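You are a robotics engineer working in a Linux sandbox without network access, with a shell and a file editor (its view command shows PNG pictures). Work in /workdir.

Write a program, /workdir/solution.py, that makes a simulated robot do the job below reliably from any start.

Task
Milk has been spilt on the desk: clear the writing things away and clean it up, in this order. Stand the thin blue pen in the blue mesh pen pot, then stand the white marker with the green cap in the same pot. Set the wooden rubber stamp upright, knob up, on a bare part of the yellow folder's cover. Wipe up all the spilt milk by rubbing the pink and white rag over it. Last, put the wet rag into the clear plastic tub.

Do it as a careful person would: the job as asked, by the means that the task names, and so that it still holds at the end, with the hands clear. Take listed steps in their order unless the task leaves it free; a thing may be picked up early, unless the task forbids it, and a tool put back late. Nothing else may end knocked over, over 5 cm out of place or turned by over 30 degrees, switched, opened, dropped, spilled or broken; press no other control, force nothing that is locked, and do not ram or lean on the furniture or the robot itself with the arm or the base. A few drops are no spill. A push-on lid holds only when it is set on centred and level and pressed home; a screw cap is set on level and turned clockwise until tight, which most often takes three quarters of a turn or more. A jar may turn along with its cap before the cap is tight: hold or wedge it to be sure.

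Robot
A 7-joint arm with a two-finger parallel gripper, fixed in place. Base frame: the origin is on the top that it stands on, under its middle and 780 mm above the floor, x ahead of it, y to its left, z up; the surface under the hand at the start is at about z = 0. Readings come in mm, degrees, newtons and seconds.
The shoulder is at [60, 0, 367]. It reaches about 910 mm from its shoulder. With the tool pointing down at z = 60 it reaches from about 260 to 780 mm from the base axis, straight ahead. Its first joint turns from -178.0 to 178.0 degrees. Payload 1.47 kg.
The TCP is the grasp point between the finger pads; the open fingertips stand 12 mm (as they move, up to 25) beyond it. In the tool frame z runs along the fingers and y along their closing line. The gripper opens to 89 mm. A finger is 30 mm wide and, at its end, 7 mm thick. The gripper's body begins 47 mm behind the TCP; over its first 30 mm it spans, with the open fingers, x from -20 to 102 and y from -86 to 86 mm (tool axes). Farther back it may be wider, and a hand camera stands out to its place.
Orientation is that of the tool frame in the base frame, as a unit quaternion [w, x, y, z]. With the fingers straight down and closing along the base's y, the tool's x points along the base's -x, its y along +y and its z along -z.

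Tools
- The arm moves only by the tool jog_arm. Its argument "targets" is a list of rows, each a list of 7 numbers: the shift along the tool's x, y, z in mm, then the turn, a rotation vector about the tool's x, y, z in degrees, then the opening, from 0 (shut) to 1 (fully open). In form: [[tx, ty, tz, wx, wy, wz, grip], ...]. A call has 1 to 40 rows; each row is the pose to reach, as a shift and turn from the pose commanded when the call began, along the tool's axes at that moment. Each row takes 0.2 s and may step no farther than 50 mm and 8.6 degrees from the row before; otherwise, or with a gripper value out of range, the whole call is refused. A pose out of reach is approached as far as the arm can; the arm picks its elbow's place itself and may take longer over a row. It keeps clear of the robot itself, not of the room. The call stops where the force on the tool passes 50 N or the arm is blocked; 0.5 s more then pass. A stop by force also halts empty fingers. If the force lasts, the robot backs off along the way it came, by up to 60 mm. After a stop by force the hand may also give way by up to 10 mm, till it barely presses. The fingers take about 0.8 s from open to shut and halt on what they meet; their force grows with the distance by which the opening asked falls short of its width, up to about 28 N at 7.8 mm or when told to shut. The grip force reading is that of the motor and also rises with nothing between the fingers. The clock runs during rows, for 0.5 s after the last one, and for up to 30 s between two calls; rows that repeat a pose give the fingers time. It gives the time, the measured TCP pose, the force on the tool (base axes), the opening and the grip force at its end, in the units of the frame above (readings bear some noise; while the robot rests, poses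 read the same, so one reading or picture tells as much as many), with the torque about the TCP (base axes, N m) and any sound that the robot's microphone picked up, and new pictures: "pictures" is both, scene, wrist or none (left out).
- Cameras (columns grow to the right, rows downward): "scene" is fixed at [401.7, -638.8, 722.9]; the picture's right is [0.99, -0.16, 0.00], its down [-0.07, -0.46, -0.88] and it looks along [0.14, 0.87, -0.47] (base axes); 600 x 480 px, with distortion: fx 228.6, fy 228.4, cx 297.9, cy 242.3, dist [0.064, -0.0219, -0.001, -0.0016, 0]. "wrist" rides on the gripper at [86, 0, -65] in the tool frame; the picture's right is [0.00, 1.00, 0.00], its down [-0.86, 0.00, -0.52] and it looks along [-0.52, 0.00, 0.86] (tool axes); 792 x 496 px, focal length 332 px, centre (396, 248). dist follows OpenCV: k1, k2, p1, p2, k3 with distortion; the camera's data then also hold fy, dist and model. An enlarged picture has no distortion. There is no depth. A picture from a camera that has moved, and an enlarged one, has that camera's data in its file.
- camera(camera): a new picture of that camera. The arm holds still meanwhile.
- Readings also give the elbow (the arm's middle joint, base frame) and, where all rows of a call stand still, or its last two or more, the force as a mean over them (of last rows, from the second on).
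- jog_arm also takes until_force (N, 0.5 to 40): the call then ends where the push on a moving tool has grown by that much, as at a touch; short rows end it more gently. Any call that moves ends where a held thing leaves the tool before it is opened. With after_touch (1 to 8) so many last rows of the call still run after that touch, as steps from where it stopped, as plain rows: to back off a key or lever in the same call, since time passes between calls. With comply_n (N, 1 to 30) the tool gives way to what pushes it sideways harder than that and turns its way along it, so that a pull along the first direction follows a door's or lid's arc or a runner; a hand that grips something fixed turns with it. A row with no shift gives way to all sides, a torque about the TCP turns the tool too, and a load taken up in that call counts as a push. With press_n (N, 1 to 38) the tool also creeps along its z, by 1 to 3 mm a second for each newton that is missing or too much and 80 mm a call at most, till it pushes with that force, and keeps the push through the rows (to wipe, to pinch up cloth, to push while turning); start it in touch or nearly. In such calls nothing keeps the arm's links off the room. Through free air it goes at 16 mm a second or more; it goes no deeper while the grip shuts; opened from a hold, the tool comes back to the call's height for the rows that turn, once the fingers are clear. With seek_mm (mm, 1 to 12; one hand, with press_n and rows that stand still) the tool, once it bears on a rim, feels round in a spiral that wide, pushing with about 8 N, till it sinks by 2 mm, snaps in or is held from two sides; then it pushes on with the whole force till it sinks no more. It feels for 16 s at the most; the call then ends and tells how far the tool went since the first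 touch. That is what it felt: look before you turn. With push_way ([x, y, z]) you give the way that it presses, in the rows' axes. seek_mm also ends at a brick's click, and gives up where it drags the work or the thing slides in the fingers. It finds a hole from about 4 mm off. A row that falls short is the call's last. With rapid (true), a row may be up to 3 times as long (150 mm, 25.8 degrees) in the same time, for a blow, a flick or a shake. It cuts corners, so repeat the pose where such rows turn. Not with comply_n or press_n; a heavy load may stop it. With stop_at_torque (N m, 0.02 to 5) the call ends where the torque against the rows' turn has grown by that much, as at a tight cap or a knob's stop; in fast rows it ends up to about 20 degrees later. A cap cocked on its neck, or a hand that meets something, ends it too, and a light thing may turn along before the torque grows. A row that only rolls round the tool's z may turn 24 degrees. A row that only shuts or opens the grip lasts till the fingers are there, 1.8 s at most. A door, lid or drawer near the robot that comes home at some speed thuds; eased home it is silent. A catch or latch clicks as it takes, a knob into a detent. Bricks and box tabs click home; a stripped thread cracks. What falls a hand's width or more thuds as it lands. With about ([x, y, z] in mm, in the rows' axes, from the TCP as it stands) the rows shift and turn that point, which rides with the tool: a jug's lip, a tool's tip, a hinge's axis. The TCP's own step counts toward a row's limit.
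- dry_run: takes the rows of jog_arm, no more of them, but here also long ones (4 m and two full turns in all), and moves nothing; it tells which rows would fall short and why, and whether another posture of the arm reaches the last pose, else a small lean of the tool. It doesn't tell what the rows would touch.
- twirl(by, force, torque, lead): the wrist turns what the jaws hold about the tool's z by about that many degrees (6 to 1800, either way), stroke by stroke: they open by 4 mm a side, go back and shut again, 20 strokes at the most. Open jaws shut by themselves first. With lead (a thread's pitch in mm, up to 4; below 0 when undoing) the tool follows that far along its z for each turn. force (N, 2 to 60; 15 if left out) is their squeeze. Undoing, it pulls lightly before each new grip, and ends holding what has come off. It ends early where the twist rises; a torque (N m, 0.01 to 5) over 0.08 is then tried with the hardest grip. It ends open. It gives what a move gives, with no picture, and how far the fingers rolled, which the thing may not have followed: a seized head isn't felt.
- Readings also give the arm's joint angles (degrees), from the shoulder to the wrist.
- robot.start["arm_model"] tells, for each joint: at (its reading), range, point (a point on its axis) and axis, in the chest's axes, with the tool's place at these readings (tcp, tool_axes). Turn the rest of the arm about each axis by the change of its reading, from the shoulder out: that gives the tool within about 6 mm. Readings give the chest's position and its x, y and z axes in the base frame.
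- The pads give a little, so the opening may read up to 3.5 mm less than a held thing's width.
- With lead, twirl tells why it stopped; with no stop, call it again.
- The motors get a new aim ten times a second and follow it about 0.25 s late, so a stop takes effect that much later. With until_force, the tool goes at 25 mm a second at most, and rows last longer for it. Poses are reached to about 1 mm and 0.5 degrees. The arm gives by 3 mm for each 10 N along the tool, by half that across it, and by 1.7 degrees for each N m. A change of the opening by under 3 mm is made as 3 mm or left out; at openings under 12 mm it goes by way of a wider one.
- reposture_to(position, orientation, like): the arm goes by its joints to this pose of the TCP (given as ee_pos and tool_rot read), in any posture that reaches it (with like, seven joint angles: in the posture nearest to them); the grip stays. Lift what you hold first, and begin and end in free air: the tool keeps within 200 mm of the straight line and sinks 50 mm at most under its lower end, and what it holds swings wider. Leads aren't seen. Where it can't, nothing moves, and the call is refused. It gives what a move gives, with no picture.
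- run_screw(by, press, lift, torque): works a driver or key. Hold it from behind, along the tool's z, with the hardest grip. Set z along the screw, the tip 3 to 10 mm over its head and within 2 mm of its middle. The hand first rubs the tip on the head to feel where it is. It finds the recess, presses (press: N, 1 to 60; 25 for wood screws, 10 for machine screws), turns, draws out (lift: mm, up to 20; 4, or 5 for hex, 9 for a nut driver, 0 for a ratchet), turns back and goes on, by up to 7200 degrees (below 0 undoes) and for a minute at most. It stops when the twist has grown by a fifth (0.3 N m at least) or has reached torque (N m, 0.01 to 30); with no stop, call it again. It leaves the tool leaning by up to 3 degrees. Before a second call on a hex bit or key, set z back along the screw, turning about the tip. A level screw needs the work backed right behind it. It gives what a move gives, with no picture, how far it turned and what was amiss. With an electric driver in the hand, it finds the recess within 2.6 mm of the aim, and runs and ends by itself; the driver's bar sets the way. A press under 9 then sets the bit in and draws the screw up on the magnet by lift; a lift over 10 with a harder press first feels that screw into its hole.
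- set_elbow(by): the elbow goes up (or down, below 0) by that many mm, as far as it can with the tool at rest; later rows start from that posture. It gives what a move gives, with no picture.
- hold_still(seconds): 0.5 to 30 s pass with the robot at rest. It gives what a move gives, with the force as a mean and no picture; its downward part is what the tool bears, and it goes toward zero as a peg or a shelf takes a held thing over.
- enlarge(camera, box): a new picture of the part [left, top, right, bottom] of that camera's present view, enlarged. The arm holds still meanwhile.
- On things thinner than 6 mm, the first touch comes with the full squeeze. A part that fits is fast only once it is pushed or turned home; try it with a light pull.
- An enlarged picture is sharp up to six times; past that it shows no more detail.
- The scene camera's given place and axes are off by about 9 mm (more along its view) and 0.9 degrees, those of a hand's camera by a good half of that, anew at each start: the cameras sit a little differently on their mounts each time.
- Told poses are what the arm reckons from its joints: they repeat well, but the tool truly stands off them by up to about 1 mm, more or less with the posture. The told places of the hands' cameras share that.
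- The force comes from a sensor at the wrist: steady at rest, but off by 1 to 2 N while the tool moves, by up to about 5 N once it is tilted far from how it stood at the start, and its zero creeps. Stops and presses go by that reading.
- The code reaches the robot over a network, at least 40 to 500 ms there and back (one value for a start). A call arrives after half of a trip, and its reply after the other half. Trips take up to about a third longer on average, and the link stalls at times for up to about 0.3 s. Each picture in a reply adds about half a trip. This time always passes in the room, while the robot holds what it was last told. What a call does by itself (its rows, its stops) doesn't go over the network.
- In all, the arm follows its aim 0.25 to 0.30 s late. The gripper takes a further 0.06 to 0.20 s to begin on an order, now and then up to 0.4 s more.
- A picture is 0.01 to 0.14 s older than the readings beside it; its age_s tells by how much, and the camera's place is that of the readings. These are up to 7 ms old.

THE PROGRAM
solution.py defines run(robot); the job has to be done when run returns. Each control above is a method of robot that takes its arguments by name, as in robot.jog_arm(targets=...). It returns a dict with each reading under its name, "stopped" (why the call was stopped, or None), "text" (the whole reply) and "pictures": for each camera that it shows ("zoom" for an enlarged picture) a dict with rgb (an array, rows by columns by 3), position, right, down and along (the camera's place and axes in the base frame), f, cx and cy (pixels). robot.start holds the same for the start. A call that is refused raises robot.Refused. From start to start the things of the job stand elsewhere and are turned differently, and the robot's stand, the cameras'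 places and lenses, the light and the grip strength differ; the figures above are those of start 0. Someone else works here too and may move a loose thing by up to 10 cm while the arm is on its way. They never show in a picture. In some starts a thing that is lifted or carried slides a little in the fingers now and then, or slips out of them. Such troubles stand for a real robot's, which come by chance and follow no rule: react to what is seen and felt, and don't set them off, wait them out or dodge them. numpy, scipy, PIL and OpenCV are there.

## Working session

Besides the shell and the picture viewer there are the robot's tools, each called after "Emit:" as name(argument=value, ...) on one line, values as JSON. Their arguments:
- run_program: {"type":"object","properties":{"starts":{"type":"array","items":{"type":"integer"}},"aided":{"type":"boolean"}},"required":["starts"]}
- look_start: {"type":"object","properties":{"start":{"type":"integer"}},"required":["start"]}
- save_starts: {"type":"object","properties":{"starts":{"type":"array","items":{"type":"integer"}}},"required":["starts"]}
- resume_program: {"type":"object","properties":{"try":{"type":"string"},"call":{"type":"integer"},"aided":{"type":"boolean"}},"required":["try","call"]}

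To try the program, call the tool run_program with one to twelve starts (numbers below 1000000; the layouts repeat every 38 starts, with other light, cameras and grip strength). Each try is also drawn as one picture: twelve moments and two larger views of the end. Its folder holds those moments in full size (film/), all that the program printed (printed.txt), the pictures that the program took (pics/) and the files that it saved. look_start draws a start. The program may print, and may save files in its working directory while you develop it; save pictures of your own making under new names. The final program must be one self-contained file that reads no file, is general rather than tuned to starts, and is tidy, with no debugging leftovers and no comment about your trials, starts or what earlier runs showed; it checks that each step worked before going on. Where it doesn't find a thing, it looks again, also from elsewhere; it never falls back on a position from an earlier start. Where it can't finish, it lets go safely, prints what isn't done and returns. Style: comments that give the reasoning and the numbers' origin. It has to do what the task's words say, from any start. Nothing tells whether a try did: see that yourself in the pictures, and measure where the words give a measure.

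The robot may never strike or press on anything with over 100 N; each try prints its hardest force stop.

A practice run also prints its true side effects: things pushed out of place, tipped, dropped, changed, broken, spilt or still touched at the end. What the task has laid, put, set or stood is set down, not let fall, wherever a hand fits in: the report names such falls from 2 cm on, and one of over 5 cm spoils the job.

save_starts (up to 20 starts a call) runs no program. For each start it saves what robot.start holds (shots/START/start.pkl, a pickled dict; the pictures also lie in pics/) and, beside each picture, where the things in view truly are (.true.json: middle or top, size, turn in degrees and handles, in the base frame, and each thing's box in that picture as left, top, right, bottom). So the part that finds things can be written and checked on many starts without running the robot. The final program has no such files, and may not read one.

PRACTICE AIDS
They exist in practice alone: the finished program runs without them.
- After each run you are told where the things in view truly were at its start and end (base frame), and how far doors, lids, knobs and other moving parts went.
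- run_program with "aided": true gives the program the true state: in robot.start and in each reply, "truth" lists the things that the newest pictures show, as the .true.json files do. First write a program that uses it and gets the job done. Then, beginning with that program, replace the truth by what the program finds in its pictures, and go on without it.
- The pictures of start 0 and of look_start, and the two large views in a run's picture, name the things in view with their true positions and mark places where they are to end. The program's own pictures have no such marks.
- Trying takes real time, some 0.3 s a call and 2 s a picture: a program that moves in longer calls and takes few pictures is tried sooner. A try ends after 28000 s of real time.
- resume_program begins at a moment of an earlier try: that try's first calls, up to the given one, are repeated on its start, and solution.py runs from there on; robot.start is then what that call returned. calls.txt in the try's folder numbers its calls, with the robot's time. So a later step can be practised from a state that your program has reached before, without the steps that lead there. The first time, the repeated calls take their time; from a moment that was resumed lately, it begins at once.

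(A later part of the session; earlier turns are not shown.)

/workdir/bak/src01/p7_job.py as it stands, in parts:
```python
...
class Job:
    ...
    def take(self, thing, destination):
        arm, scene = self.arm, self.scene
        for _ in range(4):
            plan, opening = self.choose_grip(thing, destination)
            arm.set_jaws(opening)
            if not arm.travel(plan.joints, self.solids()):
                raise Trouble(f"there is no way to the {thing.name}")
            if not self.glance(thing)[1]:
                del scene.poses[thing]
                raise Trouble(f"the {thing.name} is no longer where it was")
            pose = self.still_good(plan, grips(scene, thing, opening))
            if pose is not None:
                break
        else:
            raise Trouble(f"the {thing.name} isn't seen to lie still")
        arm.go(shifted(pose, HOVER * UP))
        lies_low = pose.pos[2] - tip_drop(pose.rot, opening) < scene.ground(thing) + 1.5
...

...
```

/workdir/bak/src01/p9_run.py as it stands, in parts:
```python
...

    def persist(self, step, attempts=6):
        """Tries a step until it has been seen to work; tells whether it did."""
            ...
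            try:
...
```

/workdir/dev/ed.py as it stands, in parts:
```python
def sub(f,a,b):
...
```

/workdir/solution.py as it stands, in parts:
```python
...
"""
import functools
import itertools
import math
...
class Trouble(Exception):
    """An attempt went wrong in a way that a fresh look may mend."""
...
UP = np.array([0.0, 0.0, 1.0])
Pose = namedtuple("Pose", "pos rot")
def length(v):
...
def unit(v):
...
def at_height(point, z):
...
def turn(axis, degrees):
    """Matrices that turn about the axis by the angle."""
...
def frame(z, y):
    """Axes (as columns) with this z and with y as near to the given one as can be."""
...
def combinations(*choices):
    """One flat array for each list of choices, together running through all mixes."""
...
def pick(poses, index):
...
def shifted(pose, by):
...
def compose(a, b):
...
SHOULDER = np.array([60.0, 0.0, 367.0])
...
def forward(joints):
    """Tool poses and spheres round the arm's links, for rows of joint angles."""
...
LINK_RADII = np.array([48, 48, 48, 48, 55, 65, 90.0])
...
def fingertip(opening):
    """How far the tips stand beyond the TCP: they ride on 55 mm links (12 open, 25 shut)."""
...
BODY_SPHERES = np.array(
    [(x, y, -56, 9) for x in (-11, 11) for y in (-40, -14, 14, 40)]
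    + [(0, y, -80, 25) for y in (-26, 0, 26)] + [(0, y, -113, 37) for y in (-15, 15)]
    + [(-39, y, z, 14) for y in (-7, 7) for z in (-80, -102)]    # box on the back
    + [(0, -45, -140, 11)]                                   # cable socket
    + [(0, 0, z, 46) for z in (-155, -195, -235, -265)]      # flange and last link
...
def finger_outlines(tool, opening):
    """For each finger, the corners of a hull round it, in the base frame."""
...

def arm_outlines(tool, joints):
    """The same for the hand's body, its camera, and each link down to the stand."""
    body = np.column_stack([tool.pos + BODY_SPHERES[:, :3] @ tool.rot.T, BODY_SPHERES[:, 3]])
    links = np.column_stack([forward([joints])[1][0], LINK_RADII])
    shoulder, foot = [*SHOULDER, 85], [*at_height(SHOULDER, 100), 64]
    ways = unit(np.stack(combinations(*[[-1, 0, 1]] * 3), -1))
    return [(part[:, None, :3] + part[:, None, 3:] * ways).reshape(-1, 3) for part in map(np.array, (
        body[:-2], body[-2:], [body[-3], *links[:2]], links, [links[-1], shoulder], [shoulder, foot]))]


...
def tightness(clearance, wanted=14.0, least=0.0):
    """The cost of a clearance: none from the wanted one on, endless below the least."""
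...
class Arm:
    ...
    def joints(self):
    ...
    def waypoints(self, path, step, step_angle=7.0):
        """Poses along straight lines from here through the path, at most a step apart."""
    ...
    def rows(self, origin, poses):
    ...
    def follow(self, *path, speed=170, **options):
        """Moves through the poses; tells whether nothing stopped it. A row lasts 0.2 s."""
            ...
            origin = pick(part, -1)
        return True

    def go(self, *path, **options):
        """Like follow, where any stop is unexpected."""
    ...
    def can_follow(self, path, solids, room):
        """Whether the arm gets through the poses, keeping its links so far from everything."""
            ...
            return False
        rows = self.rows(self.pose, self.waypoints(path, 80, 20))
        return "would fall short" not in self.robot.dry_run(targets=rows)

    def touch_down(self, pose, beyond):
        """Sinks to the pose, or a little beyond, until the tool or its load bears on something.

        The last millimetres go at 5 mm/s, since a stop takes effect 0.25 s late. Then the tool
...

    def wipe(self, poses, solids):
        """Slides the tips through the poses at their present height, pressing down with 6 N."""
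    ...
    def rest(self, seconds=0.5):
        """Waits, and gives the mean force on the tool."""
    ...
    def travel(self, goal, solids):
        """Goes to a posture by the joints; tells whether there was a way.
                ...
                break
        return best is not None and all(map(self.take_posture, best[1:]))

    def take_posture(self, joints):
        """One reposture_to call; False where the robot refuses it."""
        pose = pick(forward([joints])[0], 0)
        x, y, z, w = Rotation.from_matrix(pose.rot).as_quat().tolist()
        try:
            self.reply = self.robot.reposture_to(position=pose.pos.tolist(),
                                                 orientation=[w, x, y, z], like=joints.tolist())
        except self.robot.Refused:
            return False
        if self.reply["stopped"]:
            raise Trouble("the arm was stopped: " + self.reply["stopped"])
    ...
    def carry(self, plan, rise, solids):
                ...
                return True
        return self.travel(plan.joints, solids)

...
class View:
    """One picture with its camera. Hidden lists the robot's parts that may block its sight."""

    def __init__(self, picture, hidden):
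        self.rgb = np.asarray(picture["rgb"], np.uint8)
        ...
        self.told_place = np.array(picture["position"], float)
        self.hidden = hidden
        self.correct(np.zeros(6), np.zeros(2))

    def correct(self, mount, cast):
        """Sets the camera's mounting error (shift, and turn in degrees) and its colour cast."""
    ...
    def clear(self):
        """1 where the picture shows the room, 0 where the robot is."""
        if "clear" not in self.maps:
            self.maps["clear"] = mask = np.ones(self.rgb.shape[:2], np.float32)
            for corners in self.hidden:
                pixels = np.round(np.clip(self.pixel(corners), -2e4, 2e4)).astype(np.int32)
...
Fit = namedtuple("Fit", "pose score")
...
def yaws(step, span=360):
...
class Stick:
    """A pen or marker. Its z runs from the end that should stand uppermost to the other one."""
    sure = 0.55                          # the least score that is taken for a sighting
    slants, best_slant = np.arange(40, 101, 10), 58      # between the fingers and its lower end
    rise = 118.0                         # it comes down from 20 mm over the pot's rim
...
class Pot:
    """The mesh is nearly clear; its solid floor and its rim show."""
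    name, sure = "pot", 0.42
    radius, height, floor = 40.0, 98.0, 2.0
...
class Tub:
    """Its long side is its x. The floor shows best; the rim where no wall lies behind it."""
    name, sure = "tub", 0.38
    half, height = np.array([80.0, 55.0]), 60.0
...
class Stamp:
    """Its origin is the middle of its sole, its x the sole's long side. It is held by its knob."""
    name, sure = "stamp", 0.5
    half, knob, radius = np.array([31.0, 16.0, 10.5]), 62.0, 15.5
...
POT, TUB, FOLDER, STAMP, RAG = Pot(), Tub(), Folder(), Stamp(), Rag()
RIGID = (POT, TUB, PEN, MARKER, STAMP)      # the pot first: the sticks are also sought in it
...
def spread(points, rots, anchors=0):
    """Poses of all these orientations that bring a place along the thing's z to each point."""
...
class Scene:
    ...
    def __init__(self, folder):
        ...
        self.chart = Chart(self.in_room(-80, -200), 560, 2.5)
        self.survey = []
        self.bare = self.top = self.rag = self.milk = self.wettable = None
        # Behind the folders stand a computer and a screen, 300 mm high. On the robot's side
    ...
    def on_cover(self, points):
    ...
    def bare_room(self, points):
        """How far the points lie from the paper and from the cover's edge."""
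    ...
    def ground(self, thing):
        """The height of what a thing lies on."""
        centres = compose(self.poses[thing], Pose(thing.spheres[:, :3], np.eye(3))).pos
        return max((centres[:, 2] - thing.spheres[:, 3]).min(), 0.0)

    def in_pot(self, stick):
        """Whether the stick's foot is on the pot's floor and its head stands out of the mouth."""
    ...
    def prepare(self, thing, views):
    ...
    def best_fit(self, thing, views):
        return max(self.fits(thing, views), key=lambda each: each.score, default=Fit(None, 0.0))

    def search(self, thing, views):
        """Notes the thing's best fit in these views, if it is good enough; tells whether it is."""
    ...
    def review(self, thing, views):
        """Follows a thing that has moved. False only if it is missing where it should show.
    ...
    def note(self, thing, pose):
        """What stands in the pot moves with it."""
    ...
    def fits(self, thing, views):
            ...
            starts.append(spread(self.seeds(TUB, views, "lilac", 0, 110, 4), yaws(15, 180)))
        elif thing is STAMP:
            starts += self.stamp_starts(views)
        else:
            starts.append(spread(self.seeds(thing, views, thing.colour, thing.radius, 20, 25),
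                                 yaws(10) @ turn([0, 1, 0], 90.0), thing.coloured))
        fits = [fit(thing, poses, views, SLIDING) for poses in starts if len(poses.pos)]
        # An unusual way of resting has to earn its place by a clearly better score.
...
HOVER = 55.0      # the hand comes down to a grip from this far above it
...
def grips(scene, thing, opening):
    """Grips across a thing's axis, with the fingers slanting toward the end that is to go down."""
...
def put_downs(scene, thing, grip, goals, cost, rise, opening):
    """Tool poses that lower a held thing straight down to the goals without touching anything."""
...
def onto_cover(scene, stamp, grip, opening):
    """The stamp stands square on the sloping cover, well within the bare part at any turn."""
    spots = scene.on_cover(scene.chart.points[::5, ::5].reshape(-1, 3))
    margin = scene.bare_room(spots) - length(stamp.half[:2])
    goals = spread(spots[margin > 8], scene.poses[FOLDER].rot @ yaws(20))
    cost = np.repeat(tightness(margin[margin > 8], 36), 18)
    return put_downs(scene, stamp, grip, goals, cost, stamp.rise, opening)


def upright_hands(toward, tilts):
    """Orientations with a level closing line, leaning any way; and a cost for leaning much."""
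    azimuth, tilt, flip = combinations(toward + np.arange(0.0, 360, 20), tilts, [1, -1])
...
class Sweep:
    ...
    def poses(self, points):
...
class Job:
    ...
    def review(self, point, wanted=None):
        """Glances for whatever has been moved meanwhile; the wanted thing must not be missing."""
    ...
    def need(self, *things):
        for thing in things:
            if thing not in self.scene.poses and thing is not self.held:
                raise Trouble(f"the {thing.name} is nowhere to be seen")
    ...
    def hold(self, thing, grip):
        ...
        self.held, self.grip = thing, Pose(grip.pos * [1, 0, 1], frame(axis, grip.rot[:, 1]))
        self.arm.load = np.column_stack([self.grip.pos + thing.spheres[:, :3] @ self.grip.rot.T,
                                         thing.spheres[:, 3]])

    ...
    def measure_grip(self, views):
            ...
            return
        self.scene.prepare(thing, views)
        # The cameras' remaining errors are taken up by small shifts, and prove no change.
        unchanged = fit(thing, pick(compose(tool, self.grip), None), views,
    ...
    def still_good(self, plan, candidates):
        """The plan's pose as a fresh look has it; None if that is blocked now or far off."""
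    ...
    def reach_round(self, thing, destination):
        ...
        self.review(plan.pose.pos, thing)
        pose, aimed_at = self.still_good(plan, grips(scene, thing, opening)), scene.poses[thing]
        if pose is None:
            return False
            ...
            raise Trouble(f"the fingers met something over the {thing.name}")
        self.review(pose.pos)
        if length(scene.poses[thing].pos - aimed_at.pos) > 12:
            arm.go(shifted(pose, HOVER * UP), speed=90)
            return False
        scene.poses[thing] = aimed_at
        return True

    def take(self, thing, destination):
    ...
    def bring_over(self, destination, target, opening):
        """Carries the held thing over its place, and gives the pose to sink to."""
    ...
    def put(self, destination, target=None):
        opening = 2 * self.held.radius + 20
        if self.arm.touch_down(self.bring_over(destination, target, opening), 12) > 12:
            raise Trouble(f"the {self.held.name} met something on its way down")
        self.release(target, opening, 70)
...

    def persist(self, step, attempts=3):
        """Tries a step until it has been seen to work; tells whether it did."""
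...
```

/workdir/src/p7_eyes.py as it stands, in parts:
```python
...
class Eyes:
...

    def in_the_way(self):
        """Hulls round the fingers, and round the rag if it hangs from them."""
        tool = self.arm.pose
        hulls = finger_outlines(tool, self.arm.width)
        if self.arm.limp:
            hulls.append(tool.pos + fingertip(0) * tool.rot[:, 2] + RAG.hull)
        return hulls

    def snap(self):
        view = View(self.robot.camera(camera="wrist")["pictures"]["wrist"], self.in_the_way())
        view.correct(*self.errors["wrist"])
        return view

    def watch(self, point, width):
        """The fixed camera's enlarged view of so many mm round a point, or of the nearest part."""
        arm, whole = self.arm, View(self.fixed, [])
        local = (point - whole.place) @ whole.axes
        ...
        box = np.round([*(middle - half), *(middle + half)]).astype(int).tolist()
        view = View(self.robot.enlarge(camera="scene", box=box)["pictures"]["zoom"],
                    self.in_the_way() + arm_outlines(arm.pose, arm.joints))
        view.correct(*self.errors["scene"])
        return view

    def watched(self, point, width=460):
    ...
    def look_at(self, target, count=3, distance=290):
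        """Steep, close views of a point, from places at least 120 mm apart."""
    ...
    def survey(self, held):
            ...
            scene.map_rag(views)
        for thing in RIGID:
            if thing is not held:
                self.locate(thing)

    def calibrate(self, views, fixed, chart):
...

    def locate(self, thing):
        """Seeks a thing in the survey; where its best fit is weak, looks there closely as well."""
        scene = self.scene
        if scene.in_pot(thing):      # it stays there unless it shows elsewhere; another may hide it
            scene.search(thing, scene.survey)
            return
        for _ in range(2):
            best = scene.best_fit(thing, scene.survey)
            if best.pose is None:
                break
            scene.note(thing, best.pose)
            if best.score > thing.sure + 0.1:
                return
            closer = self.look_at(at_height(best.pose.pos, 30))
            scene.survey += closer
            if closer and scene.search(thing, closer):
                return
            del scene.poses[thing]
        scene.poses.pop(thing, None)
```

```bash
cd /workdir && mkdir -p bak && rm -rf bak/src03 && cp -r src bak/src03 && cat dev/x_log.py && cat dev/ed.py && cat dev/build.sh && cat dev/lib.py
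```

```text
# ---- development add-on: logs calls, compares estimates with the truth, saves replies ----
import pickle, time, traceback
_NAMES = {PEN: ('pen', 0), MARKER: ('marker pen', 0), POT: ('pen pot', 0), TUB: ('clear tub', 90), STAMP: ('rubber stamp', 0)}
_TRUTH, _LOG, _LINES, _print = {}, [], [], print
def print(*a, **k):
    line = ' '.join(map(str, a))
    _LINES.append(line)
    if line[:3] in ('Try', 'Not', 'The', 'Tra'):
        _print(line[:150])

np.set_printoptions(precision=1, suppress=True, linewidth=200)


class _Spy:
    def __init__(self, robot):
        self._r, self.start, self.Refused, self.n = robot, robot.start, robot.Refused, 0
        self._keep('start', {}, robot.start)

    def _keep(self, name, kw, r):
        d = dict(r)
        d['pictures'] = {k: dict(p, rgb=cv2.imencode('.png', np.asarray(p['rgb'], np.uint8))[1]) for k, p in (r.get('pictures') or {}).items() }
        _LOG.append((name, kw, d))
        for t in r.get('truth') or []:
            old = _TRUTH.get(t['name'])
            if old is not None and length(np.array(old['centre']) - t['centre']) > 4 and t['name'] in ('pen', 'pen pot', 'marker pen', 'clear tub', 'rubber stamp', 'yellow folder'):
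                print(f"      TRUTH {t['name']} {old['centre']} -> {t['centre']}")
            _TRUTH[t['name']] = t

    def __getattr__(self, name):
        def call(**kw):
            try:
                r = getattr(self._r, name)(**kw)
            except self.Refused as e:
                print(f'   ? {name} REFUSED {e}')
                _LOG.append((name, kw, str(e)))
                raise
            self.n += 1
            self._keep(name, kw, r)
            extra = {k: v for k, v in kw.items() if k not in ('targets', 'position', 'orientation', 'like', 'camera')}
            if 'ee_pos' in r and name not in ('camera', 'dry_run'):
                print(f"  {self.n:3d} t{r.get('t', 0):.0f} {name[:7]} {len(kw.get('targets', [])) or ''} {extra or ''} {np.array(r['ee_pos'])} F{np.array(r['ft_force'])} w{r['gripper_width']} {(r['stopped'] or '')[:90]} {r.get('sound') or r.get('sounds') or ''}")
            else:
                print(f"  {self.n:3d} {name} {r.get('would fall short', '')}")
            return r
        return call


def _centre(thing, pose):
    return pose.pos + {POT: 49, TUB: 30, STAMP: 39}.get(thing, 0) * pose.rot[:, 2]

_best = Scene.best_fit
def _logged_best(self, thing, views):
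    t0 = time.process_time()
    best = _best(self, thing, views)
    t = _TRUTH.get(_NAMES[thing][0])
    text = ''
    if best.pose is not None:
        centre = _centre(thing, best.pose)
        text = f"at {centre} z{np.round(best.pose.rot[:, 2], 2).tolist()}" + (f" err {centre - t['centre']}" if t else '')
    print(f"      fit {thing.name} {len(views)}v {best.score:.2f} {text} {time.process_time() - t0:.1f}s")
    return best
Scene.best_fit = _logged_best

_review = Scene.review
def _logged_review(self, thing, views):
    before = self.poses[thing]
    if thing is FOLDER:
        out = _review(self, thing, views)
        if not out: print('      review folder MISSING')
        return out
    each = [appraise(thing, pick(before, None), [v]) for v in views] if thing is not STAMP else []
    out = _review(self, thing, views)
    (old,), (sight,) = appraise(thing, pick(before, None), views)
    print(f"      review {thing.name} old {old:.2f} sight {sight:.2f} {[(round(float(a[0]), 2), round(float(b[0]), 2)) for a, b in each]} {'' if out else 'MISSING'} {'CHANGED %.0f' % length(self.poses[thing].pos - before.pos) if self.poses[thing] is not before else ''}")
    return out
Scene.review = _logged_review

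_measure = Job.measure_grip
def _logged_measure(self, views):
    before = self.grip
    _measure(self, views)
    if self.held is RAG: return
    thing, tool = self.held, self.arm.pose
    t = _TRUTH.get(_NAMES[thing][0])
    each = [appraise(thing, pick(compose(tool, self.grip), None), [v]) for v in views]
    print(f"      grip {thing.name} {_centre(thing, self.grip)} z{np.round(self.grip.rot[:, 2], 2).tolist()} {[(round(float(a[0]), 2), round(float(b[0]), 2)) for a, b in each]}" + (f" truth {(t['centre'] - tool.pos) @ tool.rot}" if t else '') + (f' REGRIP from {_centre(thing, before)}' if before is not self.grip else ''))
Job.measure_grip = _logged_measure

_seen = Scene.milk_seen
def _logged_seen(self, views):
    out = _seen(self, views)
    print('      milk seen', len(views), 'views', [(self.chart.points[p].mean(0)[:2].round().tolist(), int(self.chart.area(p))) for p in patches(out)])
    return out
Scene.milk_seen = _logged_seen

_strokes = Sweep.strokes
def _logged_strokes(self, angle):
    out = _strokes(self, angle)
    lean = self.hub - self.pivot
    print(f"      strokes {len(out)} hub {self.hub} tilt {angle_between(lean, -UP):.0f} az {bearing(lean):.0f} closing {bearing(self.closing):.0f} joints {self.joints.round()} drawn in {length(out[1:-1] - zigzag(self.points, angle)).max():.0f}")
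    return out
Sweep.strokes = _logged_strokes

_right = Eyes.set_right
def _logged_right(self, camera, views, mount, cast, agreeing):
    print('      calibration', camera, np.round(mount, 2).tolist(), np.round(cast.astype(float), 2).tolist(), agreeing)
    _right(self, camera, views, mount, cast, agreeing)
Eyes.set_right = _logged_right

for _class, _names in ((Eyes, ['survey']), (Job, ['take', 'put', 'choose_grip', 'recover', 'pinch_rag', 'rub', 'stow_rag', 'set_aside'])):
    for _name in _names:
        def _wrap(f, _name=_name):
            def g(self, *a, **k):
                print(f"== {_name} {' '.join(getattr(x, 'name', '') for x in a)}")
                out = f(self, *a, **k)
                if _name == 'survey':
                    area = lambda m: None if m is None else f'{self.scene.chart.points[m].mean(0)} {m.sum() * 6.25:.0f}'
                    print('      milk', area(self.scene.milk), 'rag', area(self.scene.rag))
                if _name == 'choose_grip':
                    print(f"      cost {out[0].cost:.1f} opening {out[1]} tilt {angle_between(out[0].pose.rot[:, 2], -UP):.0f} joints {np.round(out[0].joints)}")
                return out
            return g
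        setattr(_class, _name, _wrap(getattr(_class, _name)))

_run = run
def run(robot):
    t0 = time.process_time()
    try:
        _run(_Spy(robot))
    except Exception:
        print(traceback.format_exc()); _print(traceback.format_exc()[-600:])
    finally:
        print('cpu', time.process_time() - t0)
        open('log.txt', 'w').write('\n'.join(_LINES) + '\n')
        pickle.dump(_LOG, open('log.pkl', 'wb'))
def sub(f,a,b):
    f='/workdir/src/'+[n for n in __import__('os').listdir('/workdir/src') if n.startswith(f)][0] if not '/' in f else f
    s=open(f).read(); assert s.count(a)==1,(f,a[:60],s.count(a)); open(f,'w').write(s.replace(a,b))
#!/bin/bash
# build solution.py from the parts, plus optional dev add-ons
cd /workdir && cat src/p*.py "$@" > solution.py && python3 -m py_compile solution.py && wc -l solution.py
import glob,pickle,time,os,sys
sys.path.insert(0,'/workdir/dev')
from mont import mont
_src=''.join(open(f).read() for f in sorted(glob.glob('/workdir/src/p*.py')))
open('/workdir/tmp/all.py','w').write(_src)
exec(compile(_src,'/workdir/tmp/all.py','exec'))
np.set_printoptions(precision=2,suppress=True,linewidth=170)
SURV=[73,41,40,46,50,56,58,66,45,61,72,59]
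CAST={73:(0,-.06),41:(0,-.08),40:(.04,0),46:(.03,-.07),50:(.04,-.06),56:(-.07,-.13),58:(.02,-.04),66:(.02,-.11),45:(.08,.02),61:(.05,-.04),72:(0,-.03),59:(.04,-.04)}
def survey(n,cal=True):
    T,P=pickle.load(open(f'/workdir/runs/009_start{n}/survey.pkl','rb'))
    V=[]
    for p in P:
        if V and length(V[-1].told_place-p['position'])<3: continue
        R=np.stack([p[k] for k in ('right','down','along')],-1)@CAMERA_AXES.T; V.append(View(p,finger_outlines(Pose(p['position']-R@CAMERA_PLACE,R),88.8)))
    if cal:
        f=f'/workdir/tmp/cal{n}.npy'
        if not os.path.exists(f): np.save(f,calibrate(V,heading(T['yellow folder']['yaw']-6.)*550)[0])
        cast=np.array(CAST[n])
        for v in V: v.correct(np.load(f),cast)
    return T,V
def runlog(prefix):
    run=sorted(glob.glob(f'/workdir/runs/{prefix}'))[-1]
    return [e for e in pickle.load(open(run+'/log.pkl','rb')) if not isinstance(e[2],str)]
def pic(L,n,cam=None):
    P=L[n][2]['pictures']; p=P[cam] if cam else next(iter(P.values()))
    return dict(p,rgb=cv2.imdecode(p['rgb'],1))
def state(L,n):
    while 'ee_pos' not in L[n][2]: n-=1
    return L[n][2]
def pose_at(L,n):
    r=state(L,n); w,x,y,z=r['tool_rot']; return Pose(np.array(r['ee_pos'],float),Rotation.from_quat([x,y,z,w]).as_matrix())
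def truth_at(L,n):
    T={}
    for e in L[:n+1]:
        for t in e[2].get('truth') or []: T[t['name']]=t
    return T
class _Arm(Arm):
    def __init__(s,r): s.reply=r
def rawview(L,n):
    a=_Arm(state(L,n)); hid=finger_outlines(a.pose,a.width)
    return View(pic(L,n),hid+(arm_outlines(a.pose,a.joints) if L[n][1]['camera']=='scene' else []))
def logcal(L,prefix):
    import re
    txt=open(sorted(glob.glob(f'/workdir/runs/{prefix}'))[-1]+'/log.txt').read(); E={}
    for cam,m,c in re.findall(r'calibration (\w+) (\[.*?\]) (\[.*?\])',txt): E[cam]=np.array(eval(m)),np.array(eval(c))
    def view(n):
        v=rawview(L,n); v.correct(*E[L[n][1]['camera']]); return v
    return view
```

```bash
cd /workdir && cat > tmp/e1.py <<'EOF'
import sys; sys.path.insert(0,'/workdir/dev')
from ed import sub
sub('p1','import functools\n','import copy\nimport functools\n')
sub('p1','''def arm_outlines(tool, joints):
    """The same for the hand's body, its camera, and each link down to the stand."""
    body = np.column_stack([tool.pos + BODY_SPHERES[:, :3] @ tool.rot.T, BODY_SPHERES[:, 3]])
    links = np.column_stack([forward([joints])[1][0], LINK_RADII])
    shoulder, foot = [*SHOULDER, 85], [*at_height(SHOULDER, 100), 64]
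    ways = unit(np.stack(combinations(*[[-1, 0, 1]] * 3), -1))
    return [(part[:, None, :3] + part[:, None, 3:] * ways).reshape(-1, 3) for part in map(np.array, (
        body[:-2], body[-2:], [body[-3], *links[:2]], links, [links[-1], shoulder], [shoulder, foot]))]
''','''def carried(pose, spheres):
    """Spheres that are given in the axes of a pose, in the base frame."""
    return np.column_stack([pose.pos + spheres[:, :3] @ pose.rot.T, spheres[:, 3]])


def outline_round(spheres):
    """The corners of a hull round the spheres."""
    spheres, ways = np.array(spheres)[:, None], unit(np.stack(combinations(*[[-1, 0, 1]] * 3), -1))
    return (spheres[..., :3] + spheres[..., 3:] * ways).reshape(-1, 3)


def arm_outlines(tool, joints):
    """Hulls round the hand's body, its camera, and each link down to the stand."""
    body, links = carried(tool, BODY_SPHERES), np.column_stack([forward([joints])[1][0], LINK_RADII])
    shoulder, foot = [*SHOULDER, 85], [*at_height(SHOULDER, 100), 64]
    return [outline_round(part) for part in (body[:-2], body[-2:], [body[-3], *links[:2]], links,
                                             [links[-1], shoulder], [shoulder, foot])]
''')
# p2
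sub('p2','''        rows = self.rows(self.pose, self.waypoints(path, 80, 20))''','''        rows = self.rows(self.pose, self.waypoints(path, 100, 30))''')
sub('p2','''    def touch_down(self, pose, beyond):
        """Sinks to the pose, or a little beyond, until the tool or its load bears on something.
''','''    def touch_down(self, pose, beyond):
        """Sinks to the pose, or a little beyond, until the fingers bear on something.
''')
sub('p2','''    def wipe(self, poses, solids):''','''    def set_down(self, pose):
        """Lowers the load until it is borne; tells whether that is within 12 mm of the pose.

        The folders rest on a keyboard, whose keys give at about 2 N. So little shows only at
        rest; the last stretch is therefore made in steps, each ending in rows that stand still.
        """
        if not self.follow(shifted(pose, 12 * UP), speed=25, until_force=5):
            return False
        free = self.rest()[2]
        while self.pose.pos[2] > pose.pos[2] - 12:
            step = self.rows(self.pose, pick(shifted(self.pose, -0.8 * UP), None))
            self.reply = self.robot.jog_arm(targets=4 * step)
            if self.reply["stopped"] or self.reply["ft_force"][2] > free + 0.7:
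                return True
        return False

    def wipe(self, poses, solids):''')
sub('p2','''        return best is not None and all(map(self.take_posture, best[1:]))

    def take_posture(self, joints):
        """One reposture_to call; False where the robot refuses it."""
        pose = pick(forward([joints])[0], 0)
        x, y, z, w = Rotation.from_matrix(pose.rot).as_quat().tolist()
        try:
            self.reply = self.robot.reposture_to(position=pose.pos.tolist(),
                                                 orientation=[w, x, y, z], like=joints.tolist())
        except self.robot.Refused:
            return False
''','''        return best is not None and all(self.take_posture(joints, solids) for joints in best[1:])

    def take_posture(self, joints, solids):
        """Turns all joints evenly. Where the robot refuses, its tool is led along the same curve."""
        path = list(map(Pose, *forward(np.linspace(self.joints, joints, 13)[1:])[0]))
        x, y, z, w = Rotation.from_matrix(path[-1].rot).as_quat().tolist()
        try:
            self.reply = self.robot.reposture_to(position=path[-1].pos.tolist(),
                                                 orientation=[w, x, y, z], like=joints.tolist())
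        except self.robot.Refused:
            if not self.can_follow(path, solids, 10):
                return False
            self.follow(*path)
''')
sub('p2','''        return self.travel(plan.joints, solids)''','''        return self.travel(plan.joints, solids) and self.can_follow([plan.pose], solids, 0)''')
# p3
sub('p3','''    """One picture with its camera. Hidden lists the robot's parts that may block its sight."""

    def __init__(self, picture, hidden):''','''    """One picture with its camera; the hulls round the robot and its load are blanked out."""

    def __init__(self, picture, robot=(), load=()):''')
sub('p3','''        self.hidden = hidden
        self.correct(np.zeros(6), np.zeros(2))
''','''        self.robot, self.load = robot, load
        self.correct(np.zeros(6), np.zeros(2))

    def showing_load(self):
        view = copy.copy(self)
        view.load, view.maps = (), {}
        return view
''')
sub('p3','''            for corners in self.hidden:''','''            for corners in (*self.robot, *self.load):''')
sub('p3','''"""1 where the picture shows the room, 0 where the robot is."""''','''"""1 where the picture shows the room, 0 where it is blanked out."""''')
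# p4
sub('p4','''    sure = 0.55                          # the least score that is taken for a sighting
''','''    sure = 0.55                          # the least score that is taken for a sighting,
    doubt = 0.12                         # and how much more a mere glance needs for a new place
''')
sub('p4','''    name, sure = "pot", 0.42''','''    name, sure, doubt = "pot", 0.42, 0.0''')
sub('p4','''    name, sure = "tub", 0.38''','''    name, sure, doubt = "tub", 0.3, 0.0''')
sub('p4','''    name, sure = "stamp", 0.5''','''    name, sure, doubt = "stamp", 0.5, 0.17''')
# p5
sub('p5','''        self.survey = []
''','''        self.survey, self.lost = [], []      # the latest survey's views, and what they didn't show
''')
sub('p5','''        centres = compose(self.poses[thing], Pose(thing.spheres[:, :3], np.eye(3))).pos
        return max((centres[:, 2] - thing.spheres[:, 3]).min(), 0.0)''','''        spheres = carried(self.poses[thing], thing.spheres)
        return max((spheres[:, 2] - spheres[:, 3]).min(), 0.0)''')
sub('p5','''        return max(self.fits(thing, views), key=lambda each: each.score, default=Fit(None, 0.0))
''','''        fits = self.fits(thing, views)
        if thing in self.poses and len(views) < 3:
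            fits = [Fit(pose, value - thing.doubt * (length(pose.pos - self.poses[thing].pos) > 15))
                    for pose, value in fits]
        return max(fits, key=lambda each: each.score, default=Fit(None, 0.0))
''')
sub('p5','''        if thing is STAMP:
            # So has a new place for the stamp in a mere glance, where the cloth can mimic it.
            doubts = [0.0] + [0.17 * (thing in self.poses and len(views) < 3)] * len(fits)
            return [Fit(pose, value - doubt - 0.1 * (pose.rot[2, 2] < 0.5))
                    for (pose, value), doubt in zip(fits, doubts)]
''','''        if thing is STAMP:
            return [Fit(pose, value - 0.1 * (pose.rot[2, 2] < 0.5)) for pose, value in fits]
''')
# p7
sub('p7','''    def in_the_way(self):
        """Hulls round the fingers, and round the rag if it hangs from them."""
        tool = self.arm.pose
        hulls = finger_outlines(tool, self.arm.width)
        if self.arm.limp:
            hulls.append(tool.pos + fingertip(0) * tool.rot[:, 2] + RAG.hull)
        return hulls

    def snap(self):
        view = View(self.robot.camera(camera="wrist")["pictures"]["wrist"], self.in_the_way())
        view.correct(*self.errors["wrist"])
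        return view
''','''    def view(self, picture, camera):
        arm, tool, load = self.arm, self.arm.pose, []
        robot = finger_outlines(tool, arm.width)
        if camera == "scene":
            robot += arm_outlines(tool, arm.joints)
        if arm.limp:
            load = [tool.pos + fingertip(0) * tool.rot[:, 2] + RAG.hull]
        elif len(arm.load):
            load = [outline_round(carried(tool, arm.load) + [0, 0, 0, 3])]
        view = View(picture, robot, load)
        view.correct(*self.errors[camera])
        return view

    def snap(self):
        return self.view(self.robot.camera(camera="wrist")["pictures"]["wrist"], "wrist")
''')
sub('p7','''        arm, whole = self.arm, View(self.fixed, [])''','''        whole = View(self.fixed)''')
sub('p7','''        view = View(self.robot.enlarge(camera="scene", box=box)["pictures"]["zoom"],
                    self.in_the_way() + arm_outlines(arm.pose, arm.joints))
        view.correct(*self.errors["scene"])
        return view
''','''        return self.view(self.robot.enlarge(camera="scene", box=box)["pictures"]["zoom"], "scene")
''')
sub('p7','''        for thing in RIGID:
            if thing is not held:
                self.locate(thing)
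''','''        scene.lost = [thing for thing in RIGID if thing is not held and not self.locate(thing)]
''')
s=open('/workdir/src/p7_eyes.py').read()
s=s[:s.index('    def locate(self, thing):')]+'''    def locate(self, thing):
        """Seeks a thing in the survey, and from close by where its fit is weak; tells if it is found.

        One that isn't found may only be hidden, so its earlier place is still kept clear.
        """
        scene = self.scene
        if scene.in_pot(thing):      # it stays there unless it shows elsewhere; another may hide it
            scene.search(thing, scene.survey)
            return True
        earlier = scene.poses.get(thing)
        for _ in range(2):
            best = scene.best_fit(thing, scene.survey)
            if best.pose is None:
                break
            scene.note(thing, best.pose)
            if best.score > thing.sure + 0.1:
                return True
            closer = self.look_at(at_height(best.pose.pos, 30))
            scene.survey += closer
            if closer and scene.search(thing, closer):
                return True
            if earlier is None:
                del scene.poses[thing]
            else:
                scene.note(thing, earlier)
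        return False
'''
open('/workdir/src/p7_eyes.py','w').write(s)
# p8
sub('p8','''            if thing not in self.scene.poses and thing is not self.held:''','''            if thing in self.scene.lost:''')
sub('p8','''        self.arm.load = np.column_stack([self.grip.pos + thing.spheres[:, :3] @ self.grip.rot.T,
                                         thing.spheres[:, 3]])''','''        self.arm.load = carried(self.grip, thing.spheres)''')
sub('p8','''        self.scene.prepare(thing, views)
        # The cameras''','''        views = [view.showing_load() for view in views]
        self.scene.prepare(thing, views)
        # The cameras''')
sub('p8','''        pose, aimed_at = self.still_good(plan, grips(scene, thing, opening)), scene.poses[thing]
''','''        pose = self.still_good(plan, grips(scene, thing, opening))
''')
sub('p8','''        self.review(pose.pos)
        if length(scene.poses[thing].pos - aimed_at.pos) > 12:
            arm.go(shifted(pose, HOVER * UP), speed=90)
            return False
        scene.poses[thing] = aimed_at
        return True
''','''        return True
''')
sub('p8','''        if self.arm.touch_down(self.bring_over(destination, target, opening), 12) > 12:
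            raise Trouble(f"the {self.held.name} met something on its way down")''','''        if not self.arm.set_down(self.bring_over(destination, target, opening)):
            raise Trouble(f"the {self.held.name} doesn't touch down where it should")''')
sub('p6','''    """The stamp stands square on the sloping cover, well within the bare part at any turn."""
    spots = scene.on_cover(scene.chart.points[::5, ::5].reshape(-1, 3))
    margin = scene.bare_room(spots) - length(stamp.half[:2])
    goals = spread(spots[margin > 8], scene.poses[FOLDER].rot @ yaws(20))
    cost = np.repeat(tightness(margin[margin > 8], 36), 18)
    return put_downs(scene, stamp, grip, goals, cost, stamp.rise, opening)''','''    """The stamp stands square on the sloping cover, well within the bare part at any turn.

    The low end is preferred: it rests on the desk, while the high end rests on the keyboard.
    """
    spots = scene.on_cover(scene.chart.points[::5, ::5].reshape(-1, 3))
    margin = scene.bare_room(spots) - length(stamp.half[:2])
    spots, margin = spots[margin > 8], margin[margin > 8]
    goals = spread(spots, scene.poses[FOLDER].rot @ yaws(20))
    cost = np.repeat(tightness(margin, 28) + 0.3 * (spots[:, 2] - spots[:, 2].min()), 18)
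    return put_downs(scene, stamp, grip, goals, cost, stamp.rise, opening)''')
sub('p9','def persist(self, step, attempts=3):','def persist(self, step, attempts=6):')
EOF
python3 tmp/e1.py && sed -i 's/each = \[appraise(thing, pick(compose(tool, self.grip), None), \[v\]) for v in views\]/each = [appraise(thing, pick(compose(tool, self.grip), None), [v.showing_load()]) for v in views]/' dev/x_log.py && dev/build.sh dev/x_log.py && python3 -m pyflakes solution.py 2>&1 | head; cat dev/t_plan.py | head -50
```

```text
2354 solution.py
python3.13: No module named pyflakes
# plan grips and put-downs on all 38 layouts from the truth
import sys; sys.path.insert(0,'dev')
from lib import *
import json
def layout(i):
    T={}
    for f in glob.glob(f'shots/{i}/**/*.true.json',recursive=True):
        d=json.load(open(f))
        for t in (d if isinstance(d,list) else d.get('things',d)): T[t['name']]=t
    return T
def scene_of(T):
    f=T['yellow folder']; F=Pose(np.array(f['centre'])+[1,3,2.],turn(UP,f['yaw'])@turn([1,0,0],6.)); S=Scene(F)
    lie=lambda t,o:Pose(np.array(t['centre'],float),turn(UP,t['yaw']+o)@turn([0,1,0],90.))
    up=lambda t,o:Pose(level(t['centre']),turn(UP,t['yaw']+o))
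    S.poses.update({PEN:lie(T['pen'],0),MARKER:lie(T['marker pen'],180),POT:up(T['pen pot'],0),TUB:up(T['clear tub'],90),STAMP:up(T['rubber stamp'],0)})
    loc=(S.chart.points-S.room.pos)@S.room.rot
    S.bare=S.chart.depth((np.abs(loc[...,:2]-[103,0])<[72,122]).all(-1)).astype(np.float32)
    D=turn(UP,f['yaw']-6); S.milk=length(S.chart.points-level(f['centre'])-D@[217,-325,0])<62
    S.rag=(np.abs((S.chart.points-level(f['centre'])-D@[264,-151,0])@D)[...,:2]<72).all(-1)
    S.top=S.in_range&(((S.chart.points-level(f['centre']))@D)[...,1]>-483)&(((S.chart.points-level(f['centre']))@D)[...,0]<345)
    return S
class FakeRobot:
    camera=lambda camera:{'pictures':{'scene':None}}
    start={'joint angles':[0,-10,0,90,0,60,0],'gripper_width':88.8}
if __name__=='__main__':
  for i in map(int,sys.argv[1:]) if len(sys.argv)>1 else range(38):
    T=layout(i)
    try: S=scene_of(T)
    except KeyError as e: print(i,'missing',e); continue
    J=Job(FakeRobot); J.eyes.scene=S; J.eyes.fixed=pickle.load(open(f'shots/{i}/start.pkl','rb'))['pictures']['scene']; line=f'{i:2d} '; t0=time.time()
    for th,dest in ((PEN,into_pot),(MARKER,into_pot),(STAMP,onto_cover)):
        try: p,o=J.choose_grip(th,dest)
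        except Trouble as e: line+=f'{th.name} FAIL | '; continue
        grip=compose(invert(p.pose),S.poses.pop(th)); O=plans(dest(S,th,grip,2*th.radius+20),th.rise,S.solids(),p.joints,90); e=J.eyes.in_plain_view(O,th.rise); blk=f'b{J.eyes.blocking(O[0],th.rise):.1f}>{J.eyes.blocking(e,th.rise):.1f}'
        S.poses[th]=compose(e.pose,grip); R=p.pose.rot
        line+=f"{th.name[:3]} c{p.cost:.1f}+{e.cost:.1f}{'U' if R[2,0]>0 else 'D'} dq{np.abs(e.joints-p.joints).max():.0f} {blk}| "
    if os.environ.get('SHORT'): print(line,flush=True); pickle.dump({t.name:p for t,p in S.poses.items()},open(f'tmp/poses{i}.pkl','wb')); continue
    r=plans(pinches(S,70),HOVER,S.solids(),J.arm.joints); t=plans(into_tub(S,RAG,None,40),190,S.solids(),J.arm.joints)
    line+=f"rag c{r[0].cost:.1f} t{angle_between(r[0].pose.rot[:,2],-UP):.0f} " if r else 'rag FAIL '
    line+=f"tub c{t[0].cost:.1f} " if t else 'tub FAIL '
    print(line,f'{time.time()-t0:.0f}s',flush=True)
```

```bash
cd /workdir && python3 - <<'EOF'
import sys; sys.path.insert(0,'/workdir/dev')
from ed import sub
sub('p2','''        while self.pose.pos[2] > pose.pos[2] - 12:
''','''        for _ in range(30):
''')
EOF
dev/build.sh dev/x_log.py; (SHORT=1 timeout 500 python3 dev/t_plan.py 0 3 7 12 20 23 35 2>&1 | tail -8)
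```

```text
2354 solution.py
 0 pen c2.9+2.4U dq88 b0.0>0.0| mar c0.2+4.8D dq109 b0.5>0.5| sta c0.1+1.7D dq81 b0.3>0.0| 
 3 pen c3.5+3.6U dq75 b0.1>0.1| mar c0.4+5.5D dq138 b0.1>0.1| sta c0.4+1.1D dq61 b0.0>0.0| 
 7 pen c0.7+1.1U dq74 b0.0>0.0| mar c0.2+4.6D dq102 b0.1>0.1| sta c0.4+1.4D dq78 b0.0>0.0| 
12 pen c0.4+1.1U dq72 b0.0>0.0| mar c1.7+5.9U dq67 b1.0>0.0| sta c0.1+1.5D dq80 b0.0>0.0| 
20 pen c3.8+1.5D dq76 b0.5>0.0| mar c2.1+5.4U dq68 b0.0>0.0| sta c0.1+1.2D dq65 b0.0>0.0| 
23 pen c3.4+2.6U dq64 b0.0>0.0| mar c1.3+4.6D dq86 b0.5>0.5| sta c1.5+1.7D dq89 b0.8>0.0| 
35 pen c1.7+2.2D dq103 b0.0>0.0| mar c0.1+7.7D dq96 b0.4>0.0| sta c3.0+1.9D dq85 b0.6>0.0| 
```

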